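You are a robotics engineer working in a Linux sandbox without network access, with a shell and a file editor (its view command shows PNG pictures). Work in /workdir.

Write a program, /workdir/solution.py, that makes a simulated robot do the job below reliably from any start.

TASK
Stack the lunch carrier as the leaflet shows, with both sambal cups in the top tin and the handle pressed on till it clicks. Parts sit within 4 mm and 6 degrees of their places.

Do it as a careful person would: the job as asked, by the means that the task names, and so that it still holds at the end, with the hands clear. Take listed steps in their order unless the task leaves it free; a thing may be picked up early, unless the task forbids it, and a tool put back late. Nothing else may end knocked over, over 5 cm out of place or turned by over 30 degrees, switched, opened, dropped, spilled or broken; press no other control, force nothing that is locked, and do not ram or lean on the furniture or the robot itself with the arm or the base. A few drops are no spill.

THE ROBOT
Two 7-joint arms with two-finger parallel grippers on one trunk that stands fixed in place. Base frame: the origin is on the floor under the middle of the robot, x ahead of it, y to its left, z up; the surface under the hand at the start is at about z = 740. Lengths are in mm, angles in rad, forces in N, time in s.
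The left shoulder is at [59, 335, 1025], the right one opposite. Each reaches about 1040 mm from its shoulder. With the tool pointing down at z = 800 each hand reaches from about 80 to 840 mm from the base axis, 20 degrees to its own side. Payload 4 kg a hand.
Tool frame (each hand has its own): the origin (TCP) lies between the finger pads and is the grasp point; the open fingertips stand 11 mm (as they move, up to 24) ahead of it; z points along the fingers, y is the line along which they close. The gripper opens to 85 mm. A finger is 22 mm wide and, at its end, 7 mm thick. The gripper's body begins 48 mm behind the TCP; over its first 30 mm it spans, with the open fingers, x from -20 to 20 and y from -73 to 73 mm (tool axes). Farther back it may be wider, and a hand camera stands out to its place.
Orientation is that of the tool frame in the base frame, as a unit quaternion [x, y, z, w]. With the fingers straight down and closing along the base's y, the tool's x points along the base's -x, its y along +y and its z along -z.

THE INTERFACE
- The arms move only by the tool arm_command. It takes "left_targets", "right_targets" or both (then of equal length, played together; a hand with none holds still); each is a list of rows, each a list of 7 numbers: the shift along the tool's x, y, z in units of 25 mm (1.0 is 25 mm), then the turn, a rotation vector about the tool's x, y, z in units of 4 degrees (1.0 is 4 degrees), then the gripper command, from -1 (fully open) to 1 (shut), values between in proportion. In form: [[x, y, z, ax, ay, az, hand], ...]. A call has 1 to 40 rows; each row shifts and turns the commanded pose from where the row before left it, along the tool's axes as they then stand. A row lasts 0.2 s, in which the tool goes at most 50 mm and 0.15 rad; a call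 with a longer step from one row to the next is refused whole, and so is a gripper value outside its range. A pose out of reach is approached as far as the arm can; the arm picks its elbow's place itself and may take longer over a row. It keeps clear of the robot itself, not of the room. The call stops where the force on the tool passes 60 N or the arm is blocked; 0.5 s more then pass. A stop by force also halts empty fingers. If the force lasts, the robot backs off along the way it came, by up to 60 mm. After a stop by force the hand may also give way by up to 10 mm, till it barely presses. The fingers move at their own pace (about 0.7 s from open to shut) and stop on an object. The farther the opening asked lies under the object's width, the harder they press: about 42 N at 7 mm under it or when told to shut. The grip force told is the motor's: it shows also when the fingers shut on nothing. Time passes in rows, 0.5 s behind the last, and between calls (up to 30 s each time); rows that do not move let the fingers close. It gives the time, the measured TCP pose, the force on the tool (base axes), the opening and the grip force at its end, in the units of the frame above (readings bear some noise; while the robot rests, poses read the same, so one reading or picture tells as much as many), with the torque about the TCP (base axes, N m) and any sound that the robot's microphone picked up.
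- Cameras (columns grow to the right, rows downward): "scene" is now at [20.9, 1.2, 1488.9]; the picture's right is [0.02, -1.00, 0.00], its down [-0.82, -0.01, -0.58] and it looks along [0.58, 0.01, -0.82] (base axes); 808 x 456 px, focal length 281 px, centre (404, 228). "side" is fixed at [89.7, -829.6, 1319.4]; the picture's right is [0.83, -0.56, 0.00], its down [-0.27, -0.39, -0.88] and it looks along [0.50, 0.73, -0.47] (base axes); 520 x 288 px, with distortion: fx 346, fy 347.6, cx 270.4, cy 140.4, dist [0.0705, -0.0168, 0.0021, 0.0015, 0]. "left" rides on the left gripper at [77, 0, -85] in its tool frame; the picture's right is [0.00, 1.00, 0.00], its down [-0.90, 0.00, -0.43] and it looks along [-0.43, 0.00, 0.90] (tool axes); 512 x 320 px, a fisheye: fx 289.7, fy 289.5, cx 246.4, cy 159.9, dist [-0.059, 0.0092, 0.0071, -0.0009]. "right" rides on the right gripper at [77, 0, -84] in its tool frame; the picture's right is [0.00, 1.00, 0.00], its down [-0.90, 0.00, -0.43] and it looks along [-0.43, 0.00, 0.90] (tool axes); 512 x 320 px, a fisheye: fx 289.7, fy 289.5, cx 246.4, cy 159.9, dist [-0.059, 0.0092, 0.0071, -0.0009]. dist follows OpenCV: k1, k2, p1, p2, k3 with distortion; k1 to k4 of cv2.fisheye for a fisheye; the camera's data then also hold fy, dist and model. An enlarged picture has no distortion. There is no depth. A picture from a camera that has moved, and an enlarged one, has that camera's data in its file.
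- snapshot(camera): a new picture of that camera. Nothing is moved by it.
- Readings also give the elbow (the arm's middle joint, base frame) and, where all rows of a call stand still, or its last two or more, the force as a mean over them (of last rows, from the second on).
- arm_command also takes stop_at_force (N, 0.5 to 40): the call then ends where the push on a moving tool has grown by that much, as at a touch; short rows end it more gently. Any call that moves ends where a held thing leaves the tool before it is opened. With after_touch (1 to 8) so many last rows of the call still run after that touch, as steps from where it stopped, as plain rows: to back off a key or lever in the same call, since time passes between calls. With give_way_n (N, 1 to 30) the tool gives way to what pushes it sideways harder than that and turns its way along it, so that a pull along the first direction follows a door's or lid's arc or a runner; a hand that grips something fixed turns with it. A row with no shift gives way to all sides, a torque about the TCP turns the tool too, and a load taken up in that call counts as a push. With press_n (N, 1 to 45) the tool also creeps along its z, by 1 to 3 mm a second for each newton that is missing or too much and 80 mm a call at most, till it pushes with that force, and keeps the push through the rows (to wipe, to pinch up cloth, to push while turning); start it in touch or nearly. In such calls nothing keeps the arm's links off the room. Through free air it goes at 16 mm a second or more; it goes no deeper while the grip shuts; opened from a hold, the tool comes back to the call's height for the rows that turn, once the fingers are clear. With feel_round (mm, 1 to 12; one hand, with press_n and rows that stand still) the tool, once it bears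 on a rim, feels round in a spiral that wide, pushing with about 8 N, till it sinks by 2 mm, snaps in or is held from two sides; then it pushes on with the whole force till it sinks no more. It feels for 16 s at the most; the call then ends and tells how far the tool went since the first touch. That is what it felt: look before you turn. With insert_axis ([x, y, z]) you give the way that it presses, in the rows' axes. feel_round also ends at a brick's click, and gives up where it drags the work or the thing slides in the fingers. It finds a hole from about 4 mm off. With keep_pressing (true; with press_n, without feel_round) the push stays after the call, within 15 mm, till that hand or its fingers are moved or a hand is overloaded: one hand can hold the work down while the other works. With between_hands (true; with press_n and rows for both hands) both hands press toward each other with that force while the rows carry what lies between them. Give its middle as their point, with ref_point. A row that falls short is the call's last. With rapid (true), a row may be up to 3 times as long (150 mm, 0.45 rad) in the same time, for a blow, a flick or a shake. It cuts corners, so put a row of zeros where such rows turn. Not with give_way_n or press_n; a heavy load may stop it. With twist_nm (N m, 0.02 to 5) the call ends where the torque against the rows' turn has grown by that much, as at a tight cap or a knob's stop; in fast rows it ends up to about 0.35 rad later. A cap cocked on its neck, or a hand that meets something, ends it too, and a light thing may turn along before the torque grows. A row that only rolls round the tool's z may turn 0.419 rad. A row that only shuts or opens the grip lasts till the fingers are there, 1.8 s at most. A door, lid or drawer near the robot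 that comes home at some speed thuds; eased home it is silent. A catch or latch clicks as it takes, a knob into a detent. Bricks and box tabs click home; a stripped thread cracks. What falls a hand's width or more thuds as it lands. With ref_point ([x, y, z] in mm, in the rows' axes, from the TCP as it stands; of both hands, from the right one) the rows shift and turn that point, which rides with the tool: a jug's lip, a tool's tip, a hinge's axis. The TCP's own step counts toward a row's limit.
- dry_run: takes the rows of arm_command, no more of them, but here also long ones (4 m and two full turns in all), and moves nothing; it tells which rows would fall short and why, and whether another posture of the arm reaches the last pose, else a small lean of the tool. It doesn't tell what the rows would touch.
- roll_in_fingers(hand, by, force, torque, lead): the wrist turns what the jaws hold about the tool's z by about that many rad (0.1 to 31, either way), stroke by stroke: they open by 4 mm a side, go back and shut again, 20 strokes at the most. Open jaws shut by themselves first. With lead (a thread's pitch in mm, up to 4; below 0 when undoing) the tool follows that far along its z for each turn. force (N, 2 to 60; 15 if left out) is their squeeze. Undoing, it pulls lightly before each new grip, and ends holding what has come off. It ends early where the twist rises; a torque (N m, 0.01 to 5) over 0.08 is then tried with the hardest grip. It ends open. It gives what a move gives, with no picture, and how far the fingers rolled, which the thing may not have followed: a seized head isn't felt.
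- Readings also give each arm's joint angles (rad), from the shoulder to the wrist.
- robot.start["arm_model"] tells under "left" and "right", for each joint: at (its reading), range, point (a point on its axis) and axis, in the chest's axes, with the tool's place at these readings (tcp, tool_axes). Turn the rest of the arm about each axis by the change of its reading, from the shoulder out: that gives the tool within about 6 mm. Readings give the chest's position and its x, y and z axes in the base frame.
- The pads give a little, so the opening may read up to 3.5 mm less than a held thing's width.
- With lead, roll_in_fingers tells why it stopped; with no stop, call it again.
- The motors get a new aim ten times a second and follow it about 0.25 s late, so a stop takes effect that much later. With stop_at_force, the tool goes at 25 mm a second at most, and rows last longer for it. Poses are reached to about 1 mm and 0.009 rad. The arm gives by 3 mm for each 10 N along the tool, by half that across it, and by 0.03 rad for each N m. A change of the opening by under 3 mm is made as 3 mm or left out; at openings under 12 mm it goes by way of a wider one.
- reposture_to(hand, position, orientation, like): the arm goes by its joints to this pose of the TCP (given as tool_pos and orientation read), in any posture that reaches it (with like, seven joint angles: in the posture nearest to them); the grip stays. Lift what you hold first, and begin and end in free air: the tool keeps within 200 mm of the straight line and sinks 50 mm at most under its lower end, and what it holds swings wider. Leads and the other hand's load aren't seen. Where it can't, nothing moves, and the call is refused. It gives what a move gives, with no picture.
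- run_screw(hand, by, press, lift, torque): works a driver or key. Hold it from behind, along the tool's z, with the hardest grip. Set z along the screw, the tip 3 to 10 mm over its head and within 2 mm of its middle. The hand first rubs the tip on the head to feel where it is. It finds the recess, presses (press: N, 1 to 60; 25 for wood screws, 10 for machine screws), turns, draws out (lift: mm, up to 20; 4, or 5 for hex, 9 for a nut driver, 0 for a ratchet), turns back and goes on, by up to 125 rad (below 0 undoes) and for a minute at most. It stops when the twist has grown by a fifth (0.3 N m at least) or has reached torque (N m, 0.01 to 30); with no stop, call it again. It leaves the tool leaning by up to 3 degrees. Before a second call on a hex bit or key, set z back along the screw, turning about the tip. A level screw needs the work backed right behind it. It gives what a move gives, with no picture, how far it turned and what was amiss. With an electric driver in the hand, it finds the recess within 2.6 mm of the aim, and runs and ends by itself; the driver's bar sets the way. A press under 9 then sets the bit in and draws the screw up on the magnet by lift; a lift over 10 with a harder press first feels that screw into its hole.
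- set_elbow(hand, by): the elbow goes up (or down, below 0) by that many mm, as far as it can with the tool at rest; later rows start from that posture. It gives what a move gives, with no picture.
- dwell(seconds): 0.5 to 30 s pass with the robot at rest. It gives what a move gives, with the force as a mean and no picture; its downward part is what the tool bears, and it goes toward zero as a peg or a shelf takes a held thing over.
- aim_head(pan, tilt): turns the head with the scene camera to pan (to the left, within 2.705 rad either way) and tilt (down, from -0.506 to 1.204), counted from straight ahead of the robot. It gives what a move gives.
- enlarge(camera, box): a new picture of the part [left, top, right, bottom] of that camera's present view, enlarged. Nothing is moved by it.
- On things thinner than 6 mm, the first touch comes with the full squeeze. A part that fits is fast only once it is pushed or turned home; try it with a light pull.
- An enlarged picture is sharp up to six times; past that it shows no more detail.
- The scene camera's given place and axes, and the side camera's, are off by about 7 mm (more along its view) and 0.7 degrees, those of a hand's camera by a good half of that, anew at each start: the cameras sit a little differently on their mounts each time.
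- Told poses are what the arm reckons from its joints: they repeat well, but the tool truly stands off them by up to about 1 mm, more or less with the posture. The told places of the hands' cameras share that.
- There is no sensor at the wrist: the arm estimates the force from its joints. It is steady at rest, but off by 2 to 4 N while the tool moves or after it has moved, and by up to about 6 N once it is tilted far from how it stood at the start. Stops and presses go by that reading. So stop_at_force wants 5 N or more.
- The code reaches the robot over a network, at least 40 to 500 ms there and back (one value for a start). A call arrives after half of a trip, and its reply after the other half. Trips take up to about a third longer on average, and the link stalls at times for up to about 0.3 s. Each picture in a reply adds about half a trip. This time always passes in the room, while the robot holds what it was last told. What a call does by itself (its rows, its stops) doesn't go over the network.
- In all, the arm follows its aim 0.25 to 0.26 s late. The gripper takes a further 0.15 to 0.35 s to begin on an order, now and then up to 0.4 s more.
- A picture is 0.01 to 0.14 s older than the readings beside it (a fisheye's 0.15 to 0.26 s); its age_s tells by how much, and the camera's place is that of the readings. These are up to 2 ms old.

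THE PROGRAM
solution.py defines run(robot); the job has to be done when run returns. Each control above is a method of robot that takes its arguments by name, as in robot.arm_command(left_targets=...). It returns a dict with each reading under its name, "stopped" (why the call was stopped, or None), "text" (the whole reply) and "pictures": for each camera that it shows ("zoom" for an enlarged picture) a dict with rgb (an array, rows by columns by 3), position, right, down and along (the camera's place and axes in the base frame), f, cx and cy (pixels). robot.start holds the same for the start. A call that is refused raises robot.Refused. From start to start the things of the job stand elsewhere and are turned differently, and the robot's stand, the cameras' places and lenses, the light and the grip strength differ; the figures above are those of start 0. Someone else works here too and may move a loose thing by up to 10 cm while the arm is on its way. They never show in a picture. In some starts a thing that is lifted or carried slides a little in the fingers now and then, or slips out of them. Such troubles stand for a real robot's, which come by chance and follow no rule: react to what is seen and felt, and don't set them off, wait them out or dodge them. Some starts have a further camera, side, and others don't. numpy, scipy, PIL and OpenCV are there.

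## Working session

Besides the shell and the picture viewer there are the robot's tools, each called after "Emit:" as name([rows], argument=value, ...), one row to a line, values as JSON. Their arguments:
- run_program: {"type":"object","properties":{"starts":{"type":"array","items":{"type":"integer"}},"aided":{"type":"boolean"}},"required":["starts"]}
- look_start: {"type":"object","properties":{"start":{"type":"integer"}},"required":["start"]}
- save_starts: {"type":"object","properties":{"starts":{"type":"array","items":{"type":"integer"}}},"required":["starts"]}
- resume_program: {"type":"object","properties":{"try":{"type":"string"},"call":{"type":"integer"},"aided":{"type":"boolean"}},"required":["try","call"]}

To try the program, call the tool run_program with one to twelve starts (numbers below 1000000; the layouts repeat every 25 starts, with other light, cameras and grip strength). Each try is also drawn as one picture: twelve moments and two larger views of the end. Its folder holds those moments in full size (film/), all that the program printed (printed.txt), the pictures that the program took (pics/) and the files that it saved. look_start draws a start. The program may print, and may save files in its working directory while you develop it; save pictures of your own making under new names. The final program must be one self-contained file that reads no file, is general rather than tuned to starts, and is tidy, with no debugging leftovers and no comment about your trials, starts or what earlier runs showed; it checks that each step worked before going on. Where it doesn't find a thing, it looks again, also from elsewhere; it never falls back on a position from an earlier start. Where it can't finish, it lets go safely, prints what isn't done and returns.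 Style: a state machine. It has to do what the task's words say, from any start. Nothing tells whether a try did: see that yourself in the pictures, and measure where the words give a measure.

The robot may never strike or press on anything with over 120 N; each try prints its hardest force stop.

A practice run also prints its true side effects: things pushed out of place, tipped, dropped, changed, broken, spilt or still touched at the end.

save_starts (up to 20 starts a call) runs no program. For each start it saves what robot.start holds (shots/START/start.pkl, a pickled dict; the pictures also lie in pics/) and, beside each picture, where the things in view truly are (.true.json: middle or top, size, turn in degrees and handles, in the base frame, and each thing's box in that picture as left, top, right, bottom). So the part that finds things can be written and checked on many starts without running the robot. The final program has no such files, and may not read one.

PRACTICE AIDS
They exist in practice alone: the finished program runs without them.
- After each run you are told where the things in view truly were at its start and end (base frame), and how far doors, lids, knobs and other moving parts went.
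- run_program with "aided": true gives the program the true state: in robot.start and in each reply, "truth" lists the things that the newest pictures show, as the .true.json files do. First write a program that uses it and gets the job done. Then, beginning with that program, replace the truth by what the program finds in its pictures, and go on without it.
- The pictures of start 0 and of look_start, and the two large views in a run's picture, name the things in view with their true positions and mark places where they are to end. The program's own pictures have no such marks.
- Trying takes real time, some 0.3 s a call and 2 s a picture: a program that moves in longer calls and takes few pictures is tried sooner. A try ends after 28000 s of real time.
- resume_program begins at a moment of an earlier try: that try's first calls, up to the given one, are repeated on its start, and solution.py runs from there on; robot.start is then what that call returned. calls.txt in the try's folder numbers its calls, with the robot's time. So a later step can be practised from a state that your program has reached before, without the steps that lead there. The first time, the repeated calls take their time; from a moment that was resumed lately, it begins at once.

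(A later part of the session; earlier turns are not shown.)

```bash
cd /workdir && cat dev/p0_head.py dev/p1_motion.py
```

```text
"""Stacks a five-tin lunch carrier: the tins, two sambal cups, the lid and the handle.

Lengths are in mm and angles in degrees, except joint angles. A pose is a 4 x 4 matrix.
A part's own frame has z up and x along the line between its lugs, sockets or uprights.
"""
import itertools
from collections import Counter, namedtuple
from contextlib import suppress

import cv2
import numpy as np
from scipy.ndimage import map_coordinates, maximum_filter
from scipy.optimize import least_squares
from scipy.spatial import Delaunay
from scipy.spatial.transform import Rotation

TABLE = 740.0
TINS = ("green", "yellow", "blue", "pink", "cream")
CUPS = ("cup 1", "cup 2")
ORDER = TINS + CUPS + ("lid", "handle")
UPRIGHT, ON_ITS_SIDE, UPSIDE_DOWN = range(3)

# The parts. Origins: frame, middle of the foot; tin, middle of the rim; cup, middle of
# the cap; lid, middle of the plate's top; handle, middle of the black grip.
POST_X, POST_HALF, POST_TOP, BASE_R, BASE_TOP = 68.0, 1.05, 247.0, 62.0, 7.0
TIN_R, TIN_INNER, TIN_H, TIN_PITCH, TIN_FLOOR = 60.0, 56.5, 46.0, 42.0, 7.0
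FIRST_RIM = 50.0
LUG_TOP, LUG_BOTTOM, LUG_END = -8.0, -16.0, 73.5
CUP_R, CUP_H, CUP_X = 22.0, 27.0, 29.0
LID_R, LID_H, LID_PLATE, KNOB_R, KNOB_H = 61.0, 8.0, 2.0, 11.0, 24.0
GRIP_R, GRIP_HALF, BAR_UNDER, SOCKET_END = 8.0, 35.0, -40.0, -56.0


class Setback(Exception):
    """A step did not work out; the message says what was seen or felt."""


# ---------------------------------------------------------------- geometry

def pose(x=0.0, y=0.0, z=0.0, heading=0.0, lean=0.0, roll=0.0):
    return poses(np.array([[x, y, z, heading, lean, roll]], float))[0]


def poses(vectors):
    result = np.tile(np.eye(4), (len(vectors), 1, 1))
    result[:, :3, :3] = Rotation.from_euler("ZYX", vectors[:, 3:], degrees=True).as_matrix()
    result[:, :3, 3] = vectors[:, :3]
    return result


def vector(T):
    """The arguments of pose() that give T, with the roll between 0 and 360."""
    angles = Rotation.from_matrix(T[:3, :3]).as_euler("ZYX", degrees=True)
    return np.r_[T[:3, 3], angles[:2], angles[2] % 360]


def apply(T, points):
    return np.asarray(points, float) @ T[:3, :3].T + T[:3, 3]


def inverse(T):
    return np.linalg.inv(T)


def raised(T, dz):
    return pose(z=dz) @ T


def wrap(angle, period=360.0):
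    return (angle + period / 2) % period - period / 2


def heading_of(T):
    return np.degrees(np.arctan2(T[1, 0], T[0, 0]))


def tilt_of(T):
    return np.degrees(np.arccos(np.clip(T[2, 2], -1, 1)))


def gap(A, B):
    """Distance and angle between two poses."""
    turn = Rotation.from_matrix(A[:3, :3].T @ B[:3, :3]).magnitude()
    return np.linalg.norm(A[:3, 3] - B[:3, 3]), np.degrees(turn)


def between(A, B, shares):
    """Poses at these shares of the straight way from A to B."""
    t = np.array(shares, float)[:, None]
    turn = Rotation.from_matrix(A[:3, :3].T @ B[:3, :3]).as_rotvec()
    result = np.tile(np.eye(4), (len(t), 1, 1))
    result[:, :3, :3] = A[:3, :3] @ Rotation.from_rotvec(t * turn).as_matrix()
    result[:, :3, 3] = A[:3, 3] + t * (B[:3, 3] - A[:3, 3])
    return result


def line(A, B):
    distance, angle = gap(A, B)
    return between(A, B, np.linspace(0, 1, 2 + int(max(distance / 35, angle / 10))))


def ring(radius, z, count=12):
    a = np.linspace(0, 2 * np.pi, count, endpoint=False)
    return np.c_[radius * np.cos(a), radius * np.sin(a), np.full(count, float(z))]


def corners(xs, ys, zs):
    return np.array(list(itertools.product(xs, ys, zs)), float)


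def kind_of(name):
    return "tin" if name in TINS else name.split()[0]


def is_level(T):
    return abs(T[2, 2]) < 0.5


def resting(name, x, y, heading=0.0, way=UPRIGHT):
    """The pose of a part that rests on the table. The handle always lies; a cup that has fallen may rest any way."""
    kind = kind_of(name)
    if kind == "handle":
        return pose(x, y, TABLE + GRIP_R, heading, 0, 93)
    if way == ON_ITS_SIDE:
        return pose(x, y, TABLE + CUP_R + 0.6, heading, 83)
    if way == UPSIDE_DOWN:
        return pose(x, y, TABLE - 0.6, heading, 0, 180)
    return pose(x, y, TABLE + {"frame": 0, "tin": TIN_H, "cup": CUP_H, "lid": LID_H}[kind], heading)


def way_of(T):
    return round(tilt_of(T) / 90)


def settled(name, T):
    """The pose at rest on the table that is nearest to T."""
    rolls = kind_of(name) == "cup" and is_level(T)
    return resting(name, *T[:2, 3], heading_of(T @ pose(lean=-90 * rolls)), way_of(T))


def sliding(kind, T, shift, rise, turn):
    """Amounts, as for pose() in a part's own axes, by which it may slide, rise and turn on the table."""
    up = np.argmax(np.abs(T[2, :3]))
    amounts = np.r_[np.full(3, float(shift)), np.zeros(3)]
    amounts[up], amounts[5 - up] = rise, turn * (kind == "tin" or is_level(T))
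    return amounts


def seat_of(name):
    """A part's place in the finished carrier, in the frame's axes."""
    top = FIRST_RIM + TIN_PITCH * (len(TINS) - 1)
    if name in TINS:
        return pose(z=FIRST_RIM + TIN_PITCH * TINS.index(name))
    if name == "lid":
        return pose(z=top + LID_PLATE)
    if name == "handle":
        return pose(z=POST_TOP - BAR_UNDER)
    return pose(CUP_X if name == "cup 1" else -CUP_X, 0, top - TIN_H + TIN_FLOOR + CUP_H)


# ---------------------------------------------------------------- arms

class Chain:
    """An arm's kinematics; predicts the joint angles along a path of tool poses."""

    EASY = np.array([[-2.9, -2.1, -2.9, 0.33, -2.9, -1.99, -2.97], [2.9, 2.1, 2.9, 2.45, 2.9, 1.99, 2.97]])
    UTMOST = np.array([[-3.0, -2.17, -3.0, 0.19, -3.0, -2.025, -3.03], [3.0, 2.17, 3.0, 2.5, 3.0, 2.025, 3.03]])

    def __init__(self, model, chest):
        self.zero = np.array(model["at"])
        self.points = np.array(model["point"]) + chest
        self.axes = np.array(model["axis"]) / np.linalg.norm(model["axis"], axis=1)[:, None]
        self.cross = np.array([np.cross(np.eye(3), axis) for axis in self.axes])
        self.tcp = np.array(model["tcp"]) + chest
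        self.tool = np.array(model["tool_axes"]).T
        self.shoulder = self.points[1]

    def forward(self, joints):
        """The tool's position and axes, the Jacobian with lengths in units of 300 mm, and the elbow."""
        d = (joints - self.zero)[:, None, None]
        turns = np.eye(3) + np.sin(d) * self.cross + (1 - np.cos(d)) * (self.cross @ self.cross)
        R, shift = np.eye(3), np.zeros(3)
        axes, points = np.empty((7, 3)), np.empty((7, 3))
        for i in range(7):
            axes[i], points[i] = R @ self.axes[i], R @ self.points[i] + shift
            R = R @ turns[i]
            shift = points[i] - R @ self.points[i]
        tcp = R @ self.tcp + shift
        return tcp, R @ self.tool, np.vstack([np.cross(axes, tcp - points).T / 300, axes.T]), points[3]

    def follow(self, joints, path, tight=False):
        """The joints at the path's end and how strained the way is, or None if it can't be gone."""
        low, high = self.UTMOST if tight else self.EASY
        allowed = min(0.0, np.minimum(joints - low, high - joints).min() - 0.02)
        least = np.inf
        for T in path:
            before = joints
            for _ in range(8):
                tcp, R, J, elbow = self.forward(joints)
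                E = T[:3, :3] @ R.T
                error = np.r_[(T[:3, 3] - tcp) / 300, (E - E.T)[[2, 0, 1], [1, 2, 0]] / 2]
                if np.abs(error).max() < 3e-3:
                    break
                joints = joints + J.T @ np.linalg.solve(J @ J.T + 1e-3 * np.eye(6), error)
            else:
                return None
            least = min(least, *(joints - low), *(high - joints))
            if least < allowed or np.abs(joints - before).max() > 0.9 or elbow[2] < self.shoulder[2] + 20:
                return None
        return joints, max(0.0, 1 - least / 0.3) ** 2

    def span(self, T):
        """From the shoulder to the wrist, with the tool at this pose."""
        return T[:3, 3] - 310 * T[:3, 2] - self.shoulder

    def may_reach(self, T, tight=False):
        low, high = (215, 732) if tight else (260, 725)
        return low < np.linalg.norm(self.span(T)) < high

    def awkwardness(self, T):
        """Grows toward the end of the arm's reach, and as the hand's camera turns to face the shoulder."""
        span = self.span(T)
        facing = abs(wrap(heading_of(T) - np.degrees(np.arctan2(-span[1], -span[0]))))
        return max(0, (np.linalg.norm(span) - 640) / 70) ** 2 + max(0, 1 - facing / 35) ** 2


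class Link:
    """The robot together with its latest readings."""

    def __init__(self, robot):
        self.robot = robot
        self.state = dict(robot.start)
        self.heard = ""

    def call(self, control, **arguments):
        try:
            reply = getattr(self.robot, control)(**arguments)
        except self.robot.Refused as refusal:
            raise Setback(f"{control} was refused: {refusal}") from None
        self.state.update(reply)
        self.heard += str(reply.get("heard") or "")
        return reply

    def enlarge(self, camera, whole, pixels):
        """A new picture of that part of the camera's whole picture which holds the pixels."""
        size = whole["rgb"].shape[1::-1]
        box = np.clip([pixels.min(axis=0), pixels.max(axis=0)], 0, size)
        return self.call("enlarge", camera=camera, box=box.ravel().tolist())["pictures"]["zoom"]


class Hand:
    """One arm with its gripper and camera."""

    def __init__(self, link, side):
        self.link, self.side = link, side
        self.sign = 1 if side == "left" else -1
        self.chain = Chain(link.state["arm_model"][side], np.array(link.state["chest position"]))
        self.home = pose(340, 500 * self.sign, 1120, -95 * self.sign, 0, 180)
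        self.home_joints = None
        self.opening = 85.0
        self.lens = link.state["pictures"][side]
        self.mount = inverse(self.pose) @ camera_pose(self.lens)
        self.correction = np.eye(4)
        self.calibrated = False

    def reading(self, name):
        return np.array(self.link.state[f"{self.side}_{name}"], float)

    @property
    def pose(self):
        T = np.eye(4)
        T[:3, :3] = Rotation.from_quat(self.reading("orientation")).as_matrix()
        T[:3, 3] = self.reading("tool_pos")
        return T

    @property
    def joints(self):
        return self.reading("joint angles")

    @property
    def width(self):
        return float(self.reading("grip_width"))

    def row(self, A, B):
        step = inverse(A) @ B
        turn = Rotation.from_matrix(step[:3, :3]).as_rotvec(degrees=True)
        return [*map(float, step[:3, 3] / 25), *map(float, turn / 4), 1 - 2 * self.opening / 85]

    def still(self, count):
        return [self.row(np.eye(4), np.eye(4))] * count

    def rows(self, path, speed):
        """Rows along the path that start and end gently; speed is in mm a row."""
        steps = np.array([gap(A, B) for A, B in itertools.pairwise(path)])
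        clock = np.r_[0, np.cumsum(np.maximum(steps[:, 0] / speed, steps[:, 1] / min(7.5, speed / 4)) + 1e-6)]
        count = int(np.ceil(clock[-1])) + (3 if clock[-1] > 1 else 0)
        pace = np.minimum(1, np.minimum(np.arange(count) + 0.7, count - np.arange(count) - 0.3) / 2.5)
        stops = [path[0]]
        for moment in np.cumsum(pace) / pace.sum() * clock[-1]:
            i = min(np.searchsorted(clock, moment, "right") - 1, len(steps) - 1)
            stops.append(between(path[i], path[i + 1], [min(1, (moment - clock[i]) / (clock[i + 1] - clock[i]))])[0])
        return [self.row(A, B) for A, B in itertools.pairwise(stops)]

    def send(self, rows, **options):
        """Plays the rows; returns why they were stopped, or None."""
        for batch in np.array_split(rows, -(-len(rows) // 40)):
            stopped = self.link.call("arm_command", **{f"{self.side}_targets": batch.tolist()}, **options)["stopped"]
            if stopped:
                return stopped
        return None

    def travel(self, legs, speed=42.0):
        """Goes along the legs of a route through free air."""
        stopped = self.send([row for leg in legs for row in self.rows(leg, speed)] + self.still(1))
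        if stopped:
            raise Setback(f"the {self.side} arm was {stopped}")
        distance, angle = gap(self.pose, legs[-1][-1])
        if distance > 10 or angle > 4:
            raise Setback(f"the {self.side} arm fell short by {distance:.0f} mm and {angle:.0f} degrees")

    def move(self, target, speed=25.0):
        self.travel([line(self.pose, target)], speed)

    def feel(self, target, force, speed=5.0):
        """Goes straight to the target unless it touches something first; returns whether it stopped."""
        return bool(self.send(self.rows(line(self.pose, target), speed), stop_at_force=force))

    def grip(self, opening):
        self.opening = float(np.clip(opening, 0, 85))
        self.send(self.still(1))

    def view(self, points, solids=()):
        """A new picture of the hand's camera, enlarged round these points."""
        local = apply(inverse(self.pose @ self.mount @ self.correction), points)
        flat = np.clip(local[:, :2] / np.maximum(local[:, 2:], 20), (-0.95, -0.48), (0.95, 0.48))
        low, high = flat.min(axis=0) - 0.1, flat.max(axis=0) + 0.1
        square = corners((low[0], high[0]), (low[1], high[1]), (0,))[:, :2]
        lens = self.lens
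        matrix = np.array([[lens["f"], 0, lens["cx"]], [0, lens["fy"], lens["cy"]], [0, 0, 1]])
        pixels = cv2.fisheye.distortPoints(square[None], matrix, np.array(lens["dist"], float))[0]
        picture = self.link.enlarge(self.side, lens, pixels)
        return View(picture, self.correction, [(self.width, self.pose), *solids])


# ---------------------------------------------------------------- planning

# tool: the tool's pose in the part's frame; opening, squeeze, release: the openings before, during
# and after the hold; width: what the fingers then measure; stacks: whether the part can be stacked so.
Grasp = namedtuple("Grasp", "tool opening squeeze release width stacks cost")
Plan = namedtuple("Plan", "hand grasp turn end relay cost")

UNDERSIDES = {
    "tin": np.vstack([ring(TIN_R, -TIN_H, 16), ring(30, -TIN_H, 5), corners((-LUG_END, LUG_END), (0,), (LUG_BOTTOM,))]),
    "cup": np.vstack([ring(CUP_R, 0, 8), ring(CUP_R - 3, -CUP_H, 8)]),
    "lid": np.vstack([ring(LID_R, -LID_H, 16), ring(30, -LID_H, 5)]),
    "handle": corners(np.linspace(-LUG_END, LUG_END, 7), (-10, 10), (SOCKET_END, -25)),
}
# The height over the table at which a part waits above the carrier.
HOVER = {"tin": POST_TOP + 12 + TIN_H, "cup": POST_TOP + 14, "lid": POST_TOP + 20, "handle": POST_TOP + 14 - SOCKET_END}
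# How far the gripper's outline, which is drawn generously at the fingertips, stays over the table in a grasp.
HEADROOM = {"tin": -3, "cup": 4, "lid": -3, "handle": -3}


def outline_of(kind):
    return np.vstack([UNDERSIDES[kind], UNDERSIDES[kind] * (1, 1, 0)])


def backed(tool):
    """Where the tool stands just before a grasp and just after it."""
< truncated lines 370-449 >
...ef on_carrier(self, T):
        return np.linalg.norm(T[:2, 3] - self.frame[:2, 3]) < BASE_R

    def tips_covered(self):
        return "handle" in self.stacked or "handle" in self.loose and self.on_carrier(self.loose["handle"])

    def carrier_shapes(self, margin):
        level = self.stacked[self.top_tin()][2, 3] if self.stacked else BASE_TOP
        shapes = [([(0, 0, 0)], BASE_R, level), ([(-POST_X, 0, 0), (POST_X, 0, 0)], 12 + margin, POST_TOP)]
        if "lid" in self.stacked:
            shapes.append(([(0, 0, 0)], 15, POST_TOP))
        if "handle" in self.stacked:
            shapes.append((corners((-60, -30, 0, 30, 60), (0,), (0,)), 20, POST_TOP + 50))
        return [(self.frame, at, radius, TABLE + top) for at, radius, top in shapes]

    def obstacles(self, without=(), margin=0):
        """Upright cylinders, as rows of x, y, radius and top; the margin widens the frame's uprights."""
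        shapes = [] if self.frame is None or "frame" in without else self.carrier_shapes(margin)
        for name, T in self.loose.items():
            if name in without:
                continue
            if name in TINS:
                shapes += [(T, [(0, 0, 0)], TIN_R, T[2, 3]), (T, [(-66, 0, 0), (66, 0, 0)], 11, T[2, 3])]
            elif name == "handle":
                shapes.append((T, corners((-55, -20, 20, 55), (0,), (-40, -10)), 20, T[2, 3] + 14))
            elif name == "lid":
                shapes += [(T, [(0, 0, 0)], LID_R, T[2, 3]), (T, [(0, 0, 0)], 14, T[2, 3] + KNOB_H)]
            else:
                top = apply(T, UNDERSIDES["cup"])[:, 2].max()
                shapes.append((T, [(0, 0, -CUP_H / 2)], CUP_R + 4 * is_level(T), top))
        cylinders = [(*p[:2], radius, top) for T, at, radius, top in shapes for p in apply(T, at)]
        return np.array(cylinders + sorted(self.leaflet)).reshape(-1, 4)

    @staticmethod
    def lift(path, body, obstacles, aside, above):
        """How far each pose has to rise for the body to clear the table and the obstacles."""
        points = body @ path[:, :3, :3].transpose(0, 2, 1) + path[:, None, :3, 3]
        floor = np.full(points.shape[:2], TABLE)
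        low, high = points.min(axis=(0, 1)), points.max(axis=(0, 1))
        for x, y, radius, top in obstacles:
            reach = radius + aside
            if low[0] - reach < x < high[0] + reach and low[1] - reach < y < high[1] + reach:
                near = np.hypot(points[..., 0] - x, points[..., 1] - y) < reach
                floor[near] = np.maximum(floor[near], top)
        return (floor + above - points[..., 2]).max(axis=1)

    def routes(self, start, end, body, obstacles, room):
        """Routes as lists of legs, with their costs: straight up, over everything in the way, straight down."""
        a, b = vector(start), vector(end)
        short = wrap(b[3] - a[3])
        across = np.array([a[1] - b[1], b[0] - a[0]])
        across /= max(np.linalg.norm(across), 150.0)
        for bow, turn in itertools.product((0, 110, -110, 220, -220), (short, short - np.copysign(360, short))):
            b[3] = a[3] + turn
            count = 3 + int(max((np.linalg.norm(b[:3] - a[:3]) + abs(bow)) / 22, np.abs(b[3:] - a[3:]).max() / 8))
            t = np.linspace(0, 1, count)[:, None]
            way = a + t * (b - a)
            way[:, :2] += np.sin(np.pi * t) * bow * across
            need = way[:, 2] + np.maximum(0, self.lift(poses(way), body, obstacles, 22 * room, 12 * room))
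            need = np.maximum(need, np.r_[need[1:], 0])
            run = np.r_[0, np.cumsum(np.linalg.norm(np.diff(way[:, :2], axis=0), axis=1))]
            way[:, 2] = (need - 0.8 * np.maximum(0, np.abs(run - run[:, None]) - 20)).max(axis=1)
            over = poses(way)
            legs = [line(start, over[0]), over, line(over[-1], end)]
            yield [leg for leg in legs if leg is over or gap(leg[0], leg[-1])[0] > 0.01], abs(turn) / 900 + abs(bow) / 700

    def route(self, hand, joints, start, end, body, obstacles, tight=False):
        """The first route that the arm can go: its legs, the joints at its end and its cost.

        A tight route passes nearer to things and to the joints' limits than any plan counts on.
        """
        if not hand.chain.may_reach(end, tight):
            return None
        for legs, cost in self.routes(start, end, body, obstacles, 0.7 if tight else 1.0):
            path = np.concatenate(legs)
            if all(hand.chain.may_reach(T, tight) for T in path[2:]):
                gone = hand.chain.follow(joints, path, tight)
                if gone:
                    return legs, gone[0], cost + gone[1]
        return None

    def vantage(self, hand, tool, target, offset):
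        """A free pose with the target at that offset from the TCP, turned like the tool and leaning as the reach asks."""
        upright = tool @ pose(*(apply(inverse(tool), target) - offset))
        away = target - hand.chain.shoulder
        pivot = pose(*target, np.degrees(np.arctan2(away[1], away[0])))
        for lean in range(0, 41, 8):
            T = pivot @ pose(lean=-lean) @ inverse(pivot) @ upright
            T = raised(T, max(0, self.lift(T[None], gripper_outline(85), self.obstacles(), 24, 15)[0]))
            if np.linalg.norm(hand.chain.span(T)) < 695:
                break
        return T

    def look_pose(self, hand, name, part, tool):
        """Where the hand stands, turned as for the grasp, to see the whole part clear of the fingers."""
        middle = apply(part, [0, 0, -24 if name == "handle" else 0])
        aside = apply(inverse(tool), middle)[1] / 2
        offset = {"cup": (30, 0, 100), "handle": (22, aside, 135)}.get(kind_of(name), (40, aside, 135))
        return self.vantage(hand, tool, middle, offset)

    def ends(self, name, frame=None):
        """The poses in which the part fits the carrier."""
        frame = self.frame if frame is None else frame
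        return [frame @ self.place(name) @ pose(heading=h) for h in range(0, 360, 30 if name == "lid" else 180)]

    @staticmethod
    def hover(name, end, relay):
        return raised(end, 40 if relay else TABLE + HOVER[kind_of(name)] - end[2, 3])

    def has_room(self, kind, tool, opening, obstacles, aside):
        """Whether the open gripper touches nothing at a grasp and just before it."""
        path = between(backed(tool), tool, (0, 0.5, 1) if is_level(tool) else (1,))
        return self.lift(path, gripper_outline(opening), obstacles, aside, HEADROOM[kind]).max() <= 0

    def picks(self, hand, name, part):
        """Grasps of the part that touch nothing else, each with the turn of the part it uses and a cost."""
        kind, in_carrier = kind_of(name), self.on_carrier(part)
        obstacles = self.obstacles((name, "frame") if in_carrier else (name,))
        turns = (0,) if kind == "handle" else (0, 180) if kind == "tin" or in_carrier else range(0, 360, 45)
        for grasp, turn in itertools.product(grasps(name), turns):
            tool = part @ pose(heading=turn) @ grasp.tool
            if in_carrier:
                grasp = grasp._replace(opening=grasp.release)
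            if hand.chain.may_reach(backed(tool)) and not (in_carrier and not self.fits(name, grasp, tool)):
                for aside, cost in ((22, 0.0), (12, 0.4), (4, 1.5)):
                    if self.has_room(kind, tool, grasp.opening, obstacles, aside):
                        yield grasp, turn, cost
                        break

    def fits(self, name, grasp, tool, frame=None):
        """Whether the hand has room at the carrier; with a cup, it may not lean far toward the nearer upright."""
        local = inverse(self.frame if frame is None else frame) @ tool
        cup = local @ inverse(grasp.tool)
        return grasp.stacks and not (kind_of(name) == "cup" and -local[0, 2] * np.sign(cup[0, 3]) > 0.2)

    def drops(self, hand, name, grasp, ends, relay):
        """Those of the ends to which the hand may bring the part with this grasp, each with a cost."""
        obstacles = self.obstacles((name,)) if relay else None
        for end in ends:
            tool, over = end @ grasp.tool, self.hover(name, end, relay) @ grasp.tool
            if hand.chain.may_reach(over) and hand.chain.may_reach(tool) and (
                    self.has_room(kind_of(name), tool, grasp.release, obstacles, 15) if relay
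                    else self.fits(name, grasp, tool)):
                yield end, hand.chain.awkwardness(over)

    @staticmethod
    def carried(name, grasp):
        return np.vstack([gripper_outline(grasp.width), apply(inverse(grasp.tool), UNDERSIDES[kind_of(name)])])

    def approach(self, hand, name, part, pick, grasp):
        """The joints and the cost after looking at the part and going down to it, or None."""
        joints, start, total = hand.joints, hand.pose, 0.0
        for stop in self.look_pose(hand, name, part, pick), backed(pick):
            way = self.route(hand, joints, start, stop, gripper_outline(grasp.opening), self.obstacles())
            if not way:
                return None
            joints, start, total = way[1], stop, total + way[2] / 2
        down = hand.chain.follow(joints, line(start, pick))
        return down and (down[0], total + down[1])

    def delivery(self, hand, joints, start, name, grasp, end, relay):
        """The cost of carrying the part to the end, or None."""
        over = self.hover(name, end, relay) @ grasp.tool
        way = self.route(hand, joints, start, over, self.carried(name, grasp), self.obstacles((name,)))
        down = way and hand.chain.follow(way[1], line(raised(over, 8), end @ grasp.tool))
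        return down and way[2] + 2 * down[1] + 1e-3

    def plan(self, hands, name, part, ends, relay=False, enough=4):
        """The cheapest of the first few workable ways to pick the part up and bring it to one of the ends."""
        options = []
        for hand in hands:
            drops = {}
            for grasp, turn, cost in self.picks(hand, name, part):
                pick, key = part @ pose(heading=turn) @ grasp.tool, grasp.tool.tobytes()
                if key not in drops:
                    drops[key] = list(self.drops(hand, name, grasp, ends, relay))
                cost += grasp.cost + hand.chain.awkwardness(pick)
                cost += max(0, self.attempts[name, hand.side, key, relay] - 1)
                options += [(cost + more, hand, grasp, turn, end, pick) for end, more in drops[key]]
        plans, approaches = [], {}
        for guess, hand, grasp, turn, end, pick in sorted(options, key=lambda option: option[0])[:80]:
            key = hand.side, pick.tobytes()
            if key not in approaches:
                approaches[key] = self.approach(hand, name, part, pick, grasp)
            cost = approaches[key] and self.delivery(hand, approaches[key][0], pick, name, grasp, end, relay)
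            if cost:
                plans.append(Plan(hand, grasp, turn, end, relay, guess + approaches[key][1] + cost))
                if len(plans) == enough:
                    break
        return min(plans, key=lambda plan: plan.cost, default=None)

    def note_attempt(self, name, plan):
        """A grasp that has been tried again and again counts as dearer, so that another gets its turn."""
        self.attempts[name, plan.hand.side, plan.grasp.tool.tobytes(), plan.relay] += 1

    def plan_held(self, hand, name, grasp, ends, relay=False):
        """A way to bring the part that the hand holds to one of the ends."""
        for end, cost in sorted(self.drops(hand, name, grasp, ends, relay), key=lambda drop: drop[1]):
            if self.delivery(hand, hand.joints, hand.pose, name, grasp, end, relay):
                return Plan(hand, grasp, 0, end, relay, cost)
        return None

    def free_spots(self, name, way):
        """For each of a few free spots of the table, the best first: the part's poses there."""
        obstacles = self.obstacles((name,))
        spots = corners(np.arange(350, 760, 20), np.arange(-480, 481, 20), (0,))[:, :2]
        spots = spots[Delaunay(self.known_table, qhull_options="QJ").find_simplex(spots) >= 0]
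        room = (np.linalg.norm(spots[:, None] - obstacles[:, :2], axis=-1) - obstacles[:, 2]).min(axis=1)
        room -= 30 if kind_of(name) == "cup" else 88
        rank = np.linalg.norm(spots - (480, 0), axis=1) - 3 * np.minimum(room, 50)
        chosen = []
        for spot in spots[room > 0][np.argsort(rank[room > 0])]:
            if len(chosen) < 10 and all(np.linalg.norm(spot - other) > 90 for other in chosen):
                chosen.append(spot)
                yield [resting(name, *spot, heading, way) for heading in range(0, 360, 45)]

    def plan_relay(self, hands, name, part, way=UPRIGHT):
        """A plan that sets the part down on a free spot from which it can be stacked or, if it lies, set upright."""
        for ends in self.free_spots(name, way):
            while plan := self.plan(hands, name, part, ends, relay=True, enough=1):
                if (self.plan(hands, name, plan.end, self.ends(name), enough=1)
                        or way == ON_ITS_SIDE and self.plan_relay(hands, name, plan.end)):
                    return plan
                ends = [end for end in ends if end is not plan.end and (name in TINS or is_level(end))]
        return None

    def next_move(self, hands, name):
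        part = self.loose[name]
        return (self.plan(hands, name, part, self.ends(name)) or self.plan_relay(hands, name, part)
                or name in CUPS and way_of(part) != UPRIGHT and self.plan_relay(hands, name, part, ON_ITS_SIDE))

    def strain(self, hands, frame):
        """How hard it is to reach into the top tin with the frame at this pose."""
        def costs(name):
            for hand, grasp, end in itertools.product(hands, grasps(name), self.ends(name, frame)):
                over = self.hover(name, end, False) @ grasp.tool
                if self.fits(name, grasp, end @ grasp.tool, frame):
                    yield grasp.cost + hand.chain.awkwardness(over) + 5 * (not hand.chain.may_reach(over))
        return max(min(costs(name)) for name in CUPS)

    def handier_frame(self, hands):
        """A pose for the frame, a little nearer or turned, if it stands almost out of reach; else None."""
        obstacles = self.obstacles(("frame",))
        best, least = None, self.strain(hands, self.frame) - 0.8
        for (x, y), turn in itertools.product([(0, 0), (-35, 0), (-28, 20), (-28, -20), (-18, 0)], (0, 18, -18)):
            frame = pose(x, y) @ self.frame @ pose(heading=turn)
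            outline = apply(frame, np.vstack([ring(BASE_R, 0, 24), corners((-LUG_END, LUG_END), (-10, 10), (0,))]))
            room = (np.linalg.norm(outline[:, None, :2] - obstacles[:, :2], axis=-1) - obstacles[:, 2]).min()
            strain = self.strain(hands, frame) + abs(turn) / 60
            if room > 18 and strain < least:
                best, least = frame, strain
        return best
```

```bash
cd /workdir && sed -n 205,295p dev/p1_motion.py
```

```text
def outline_of(kind):
    return np.vstack([UNDERSIDES[kind], UNDERSIDES[kind] * (1, 1, 0)])


def backed(tool):
    """Where the tool stands just before a grasp and just after it."""
    return tool @ pose(z=-70) if is_level(tool) else raised(tool, 32)


def tip_ahead(opening):
    return 24 - 13 * (opening / 85) ** 2


def gripper_outline(opening):
    half = opening / 2
    return np.vstack([
        corners((-11, 11), (-half - 7, -half, half, half + 7), (tip_ahead(opening),)),
        corners((-11, 11), (-half - 13, half + 13), (tip_ahead(opening) - 7,)),
        corners((-18, 18), (-half - 30, half + 30), (tip_ahead(opening) - 45,)),
        corners((-20, 20), (-max(63, half + 31), -30, 0, 30, max(63, half + 31)), (-62,)),
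        corners((-56, 40, 68, 100), (-15, 15), (-85,)),
        corners((50, 80), (-46, 0, 46), (-138,)),
        *(ring(45, z, 8) for z in (-110, -170, -220, -270, -320))])


def grasps(name):
    """Ways to hold a part: a tin by its wall, a cup by its sides, the lid by its knob, the handle by its grip."""
    kind, result = kind_of(name), []
    if kind == "tin":
        best = 68 if name == "cream" else 93
        for around, side, lean in itertools.product((best, 40, 135), (1, -1), (0, 10, 20, 27)):
            tool = pose(heading=side * around) @ pose(58.2, 0, -11, -side * 90, lean, 180) @ pose(z=-17)
            result.append(Grasp(tool, 26, 0, 18, 3.8, around == best, (lean / 25) ** 2))
    elif kind == "cup":
        for lean in (0, 10, -10, 20, -20, 27, -27):
            tool = pose(0, 0, -5, 0, lean, 180) @ pose(z=-14)
            result.append(Grasp(tool, 70, 40, 50, 43.5, True, (lean / 20) ** 2))
        # For a cup that has fallen over: from its side, or from its foot, where it is narrower.
        for lean in (42, -42, 65, -65, 83, -83, 105, -105):
            result.append(Grasp(pose(0, 0, -5, 0, lean, 180) @ pose(z=-14), 62, 40, 52, 43.5, False, 3))
        for lean in (132, -132, 148, -148):
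            result.append(Grasp(pose(0, 0, -20, 0, lean, 180) @ pose(z=-14), 62, 37, 50, 40.5, False, 3))
    elif kind == "lid":
        for lean in (0, 15, 30):
            tool = pose(0, 0, KNOB_H - 9, 0, lean, 180) @ pose(z=-15)
            result.append(Grasp(tool, 55, 0, 45, 2 * KNOB_R, True, (lean / 35) ** 2))
    else:
        for heading, lean, roll in itertools.product((0, 180), (0, 12, -12, 22, -22), (0, 10, -10, 18, -18)):
            back = 17 + abs(lean) / 5 + abs(roll) / 4.8
            tool = pose(roll=-93) @ pose(0, 0, 0, heading, lean, 180 + roll) @ pose(z=-back)
            result.append(Grasp(tool, 34 - abs(roll) / 1.8, 0, 32 - abs(roll) / 2, 2 * GRIP_R,
                                roll == 0 and abs(lean) < 15, (lean / 14) ** 2 + (roll / 9) ** 2))
    return result


class World:
    """Where the things are, and routes between them."""

    def __init__(self):
        self.loose = {}         # poses of the parts that are neither held nor stacked
        self.frame = None
        self.stacked = {}       # poses of the stacked parts, in the frame's axes
        self.leaflet = set()    # cylinders
        self.known_table = []   # places where a part has stood
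        self.attempts = Counter()

    def top_tin(self):
        return next((name for name in TINS[::-1] if name in self.stacked), None)

    def top(self):
        """The uppermost round part of the carrier, and its pose in the frame's axes."""
        name = "lid" if "lid" in self.stacked else self.top_tin() or "frame"
        return name, self.stacked.get(name, np.eye(4))

    def place(self, name):
        """Where a part belongs, in the frame's axes: the cups and the lid go with the top tin."""
        if kind_of(name) in ("cup", "lid") and TINS[-1] in self.stacked:
            return self.stacked[TINS[-1]] @ inverse(seat_of(TINS[-1])) @ seat_of(name)
        return seat_of(name)

    def solids(self, origin):
        """The frame, the top tin and what lies in or on it, with the frame at that pose."""
        names = [name for name in self.stacked if name not in TINS or name == self.top_tin()]
        return [("frame", origin)] + [(kind_of(name), origin @ self.stacked[name]) for name in names]

    def on_carrier(self, T):
        return np.linalg.norm(T[:2, 3] - self.frame[:2, 3]) < BASE_R

    def tips_covered(self):
        return "handle" in self.stacked or "handle" in self.loose and self.on_carrier(self.loose["handle"])
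```

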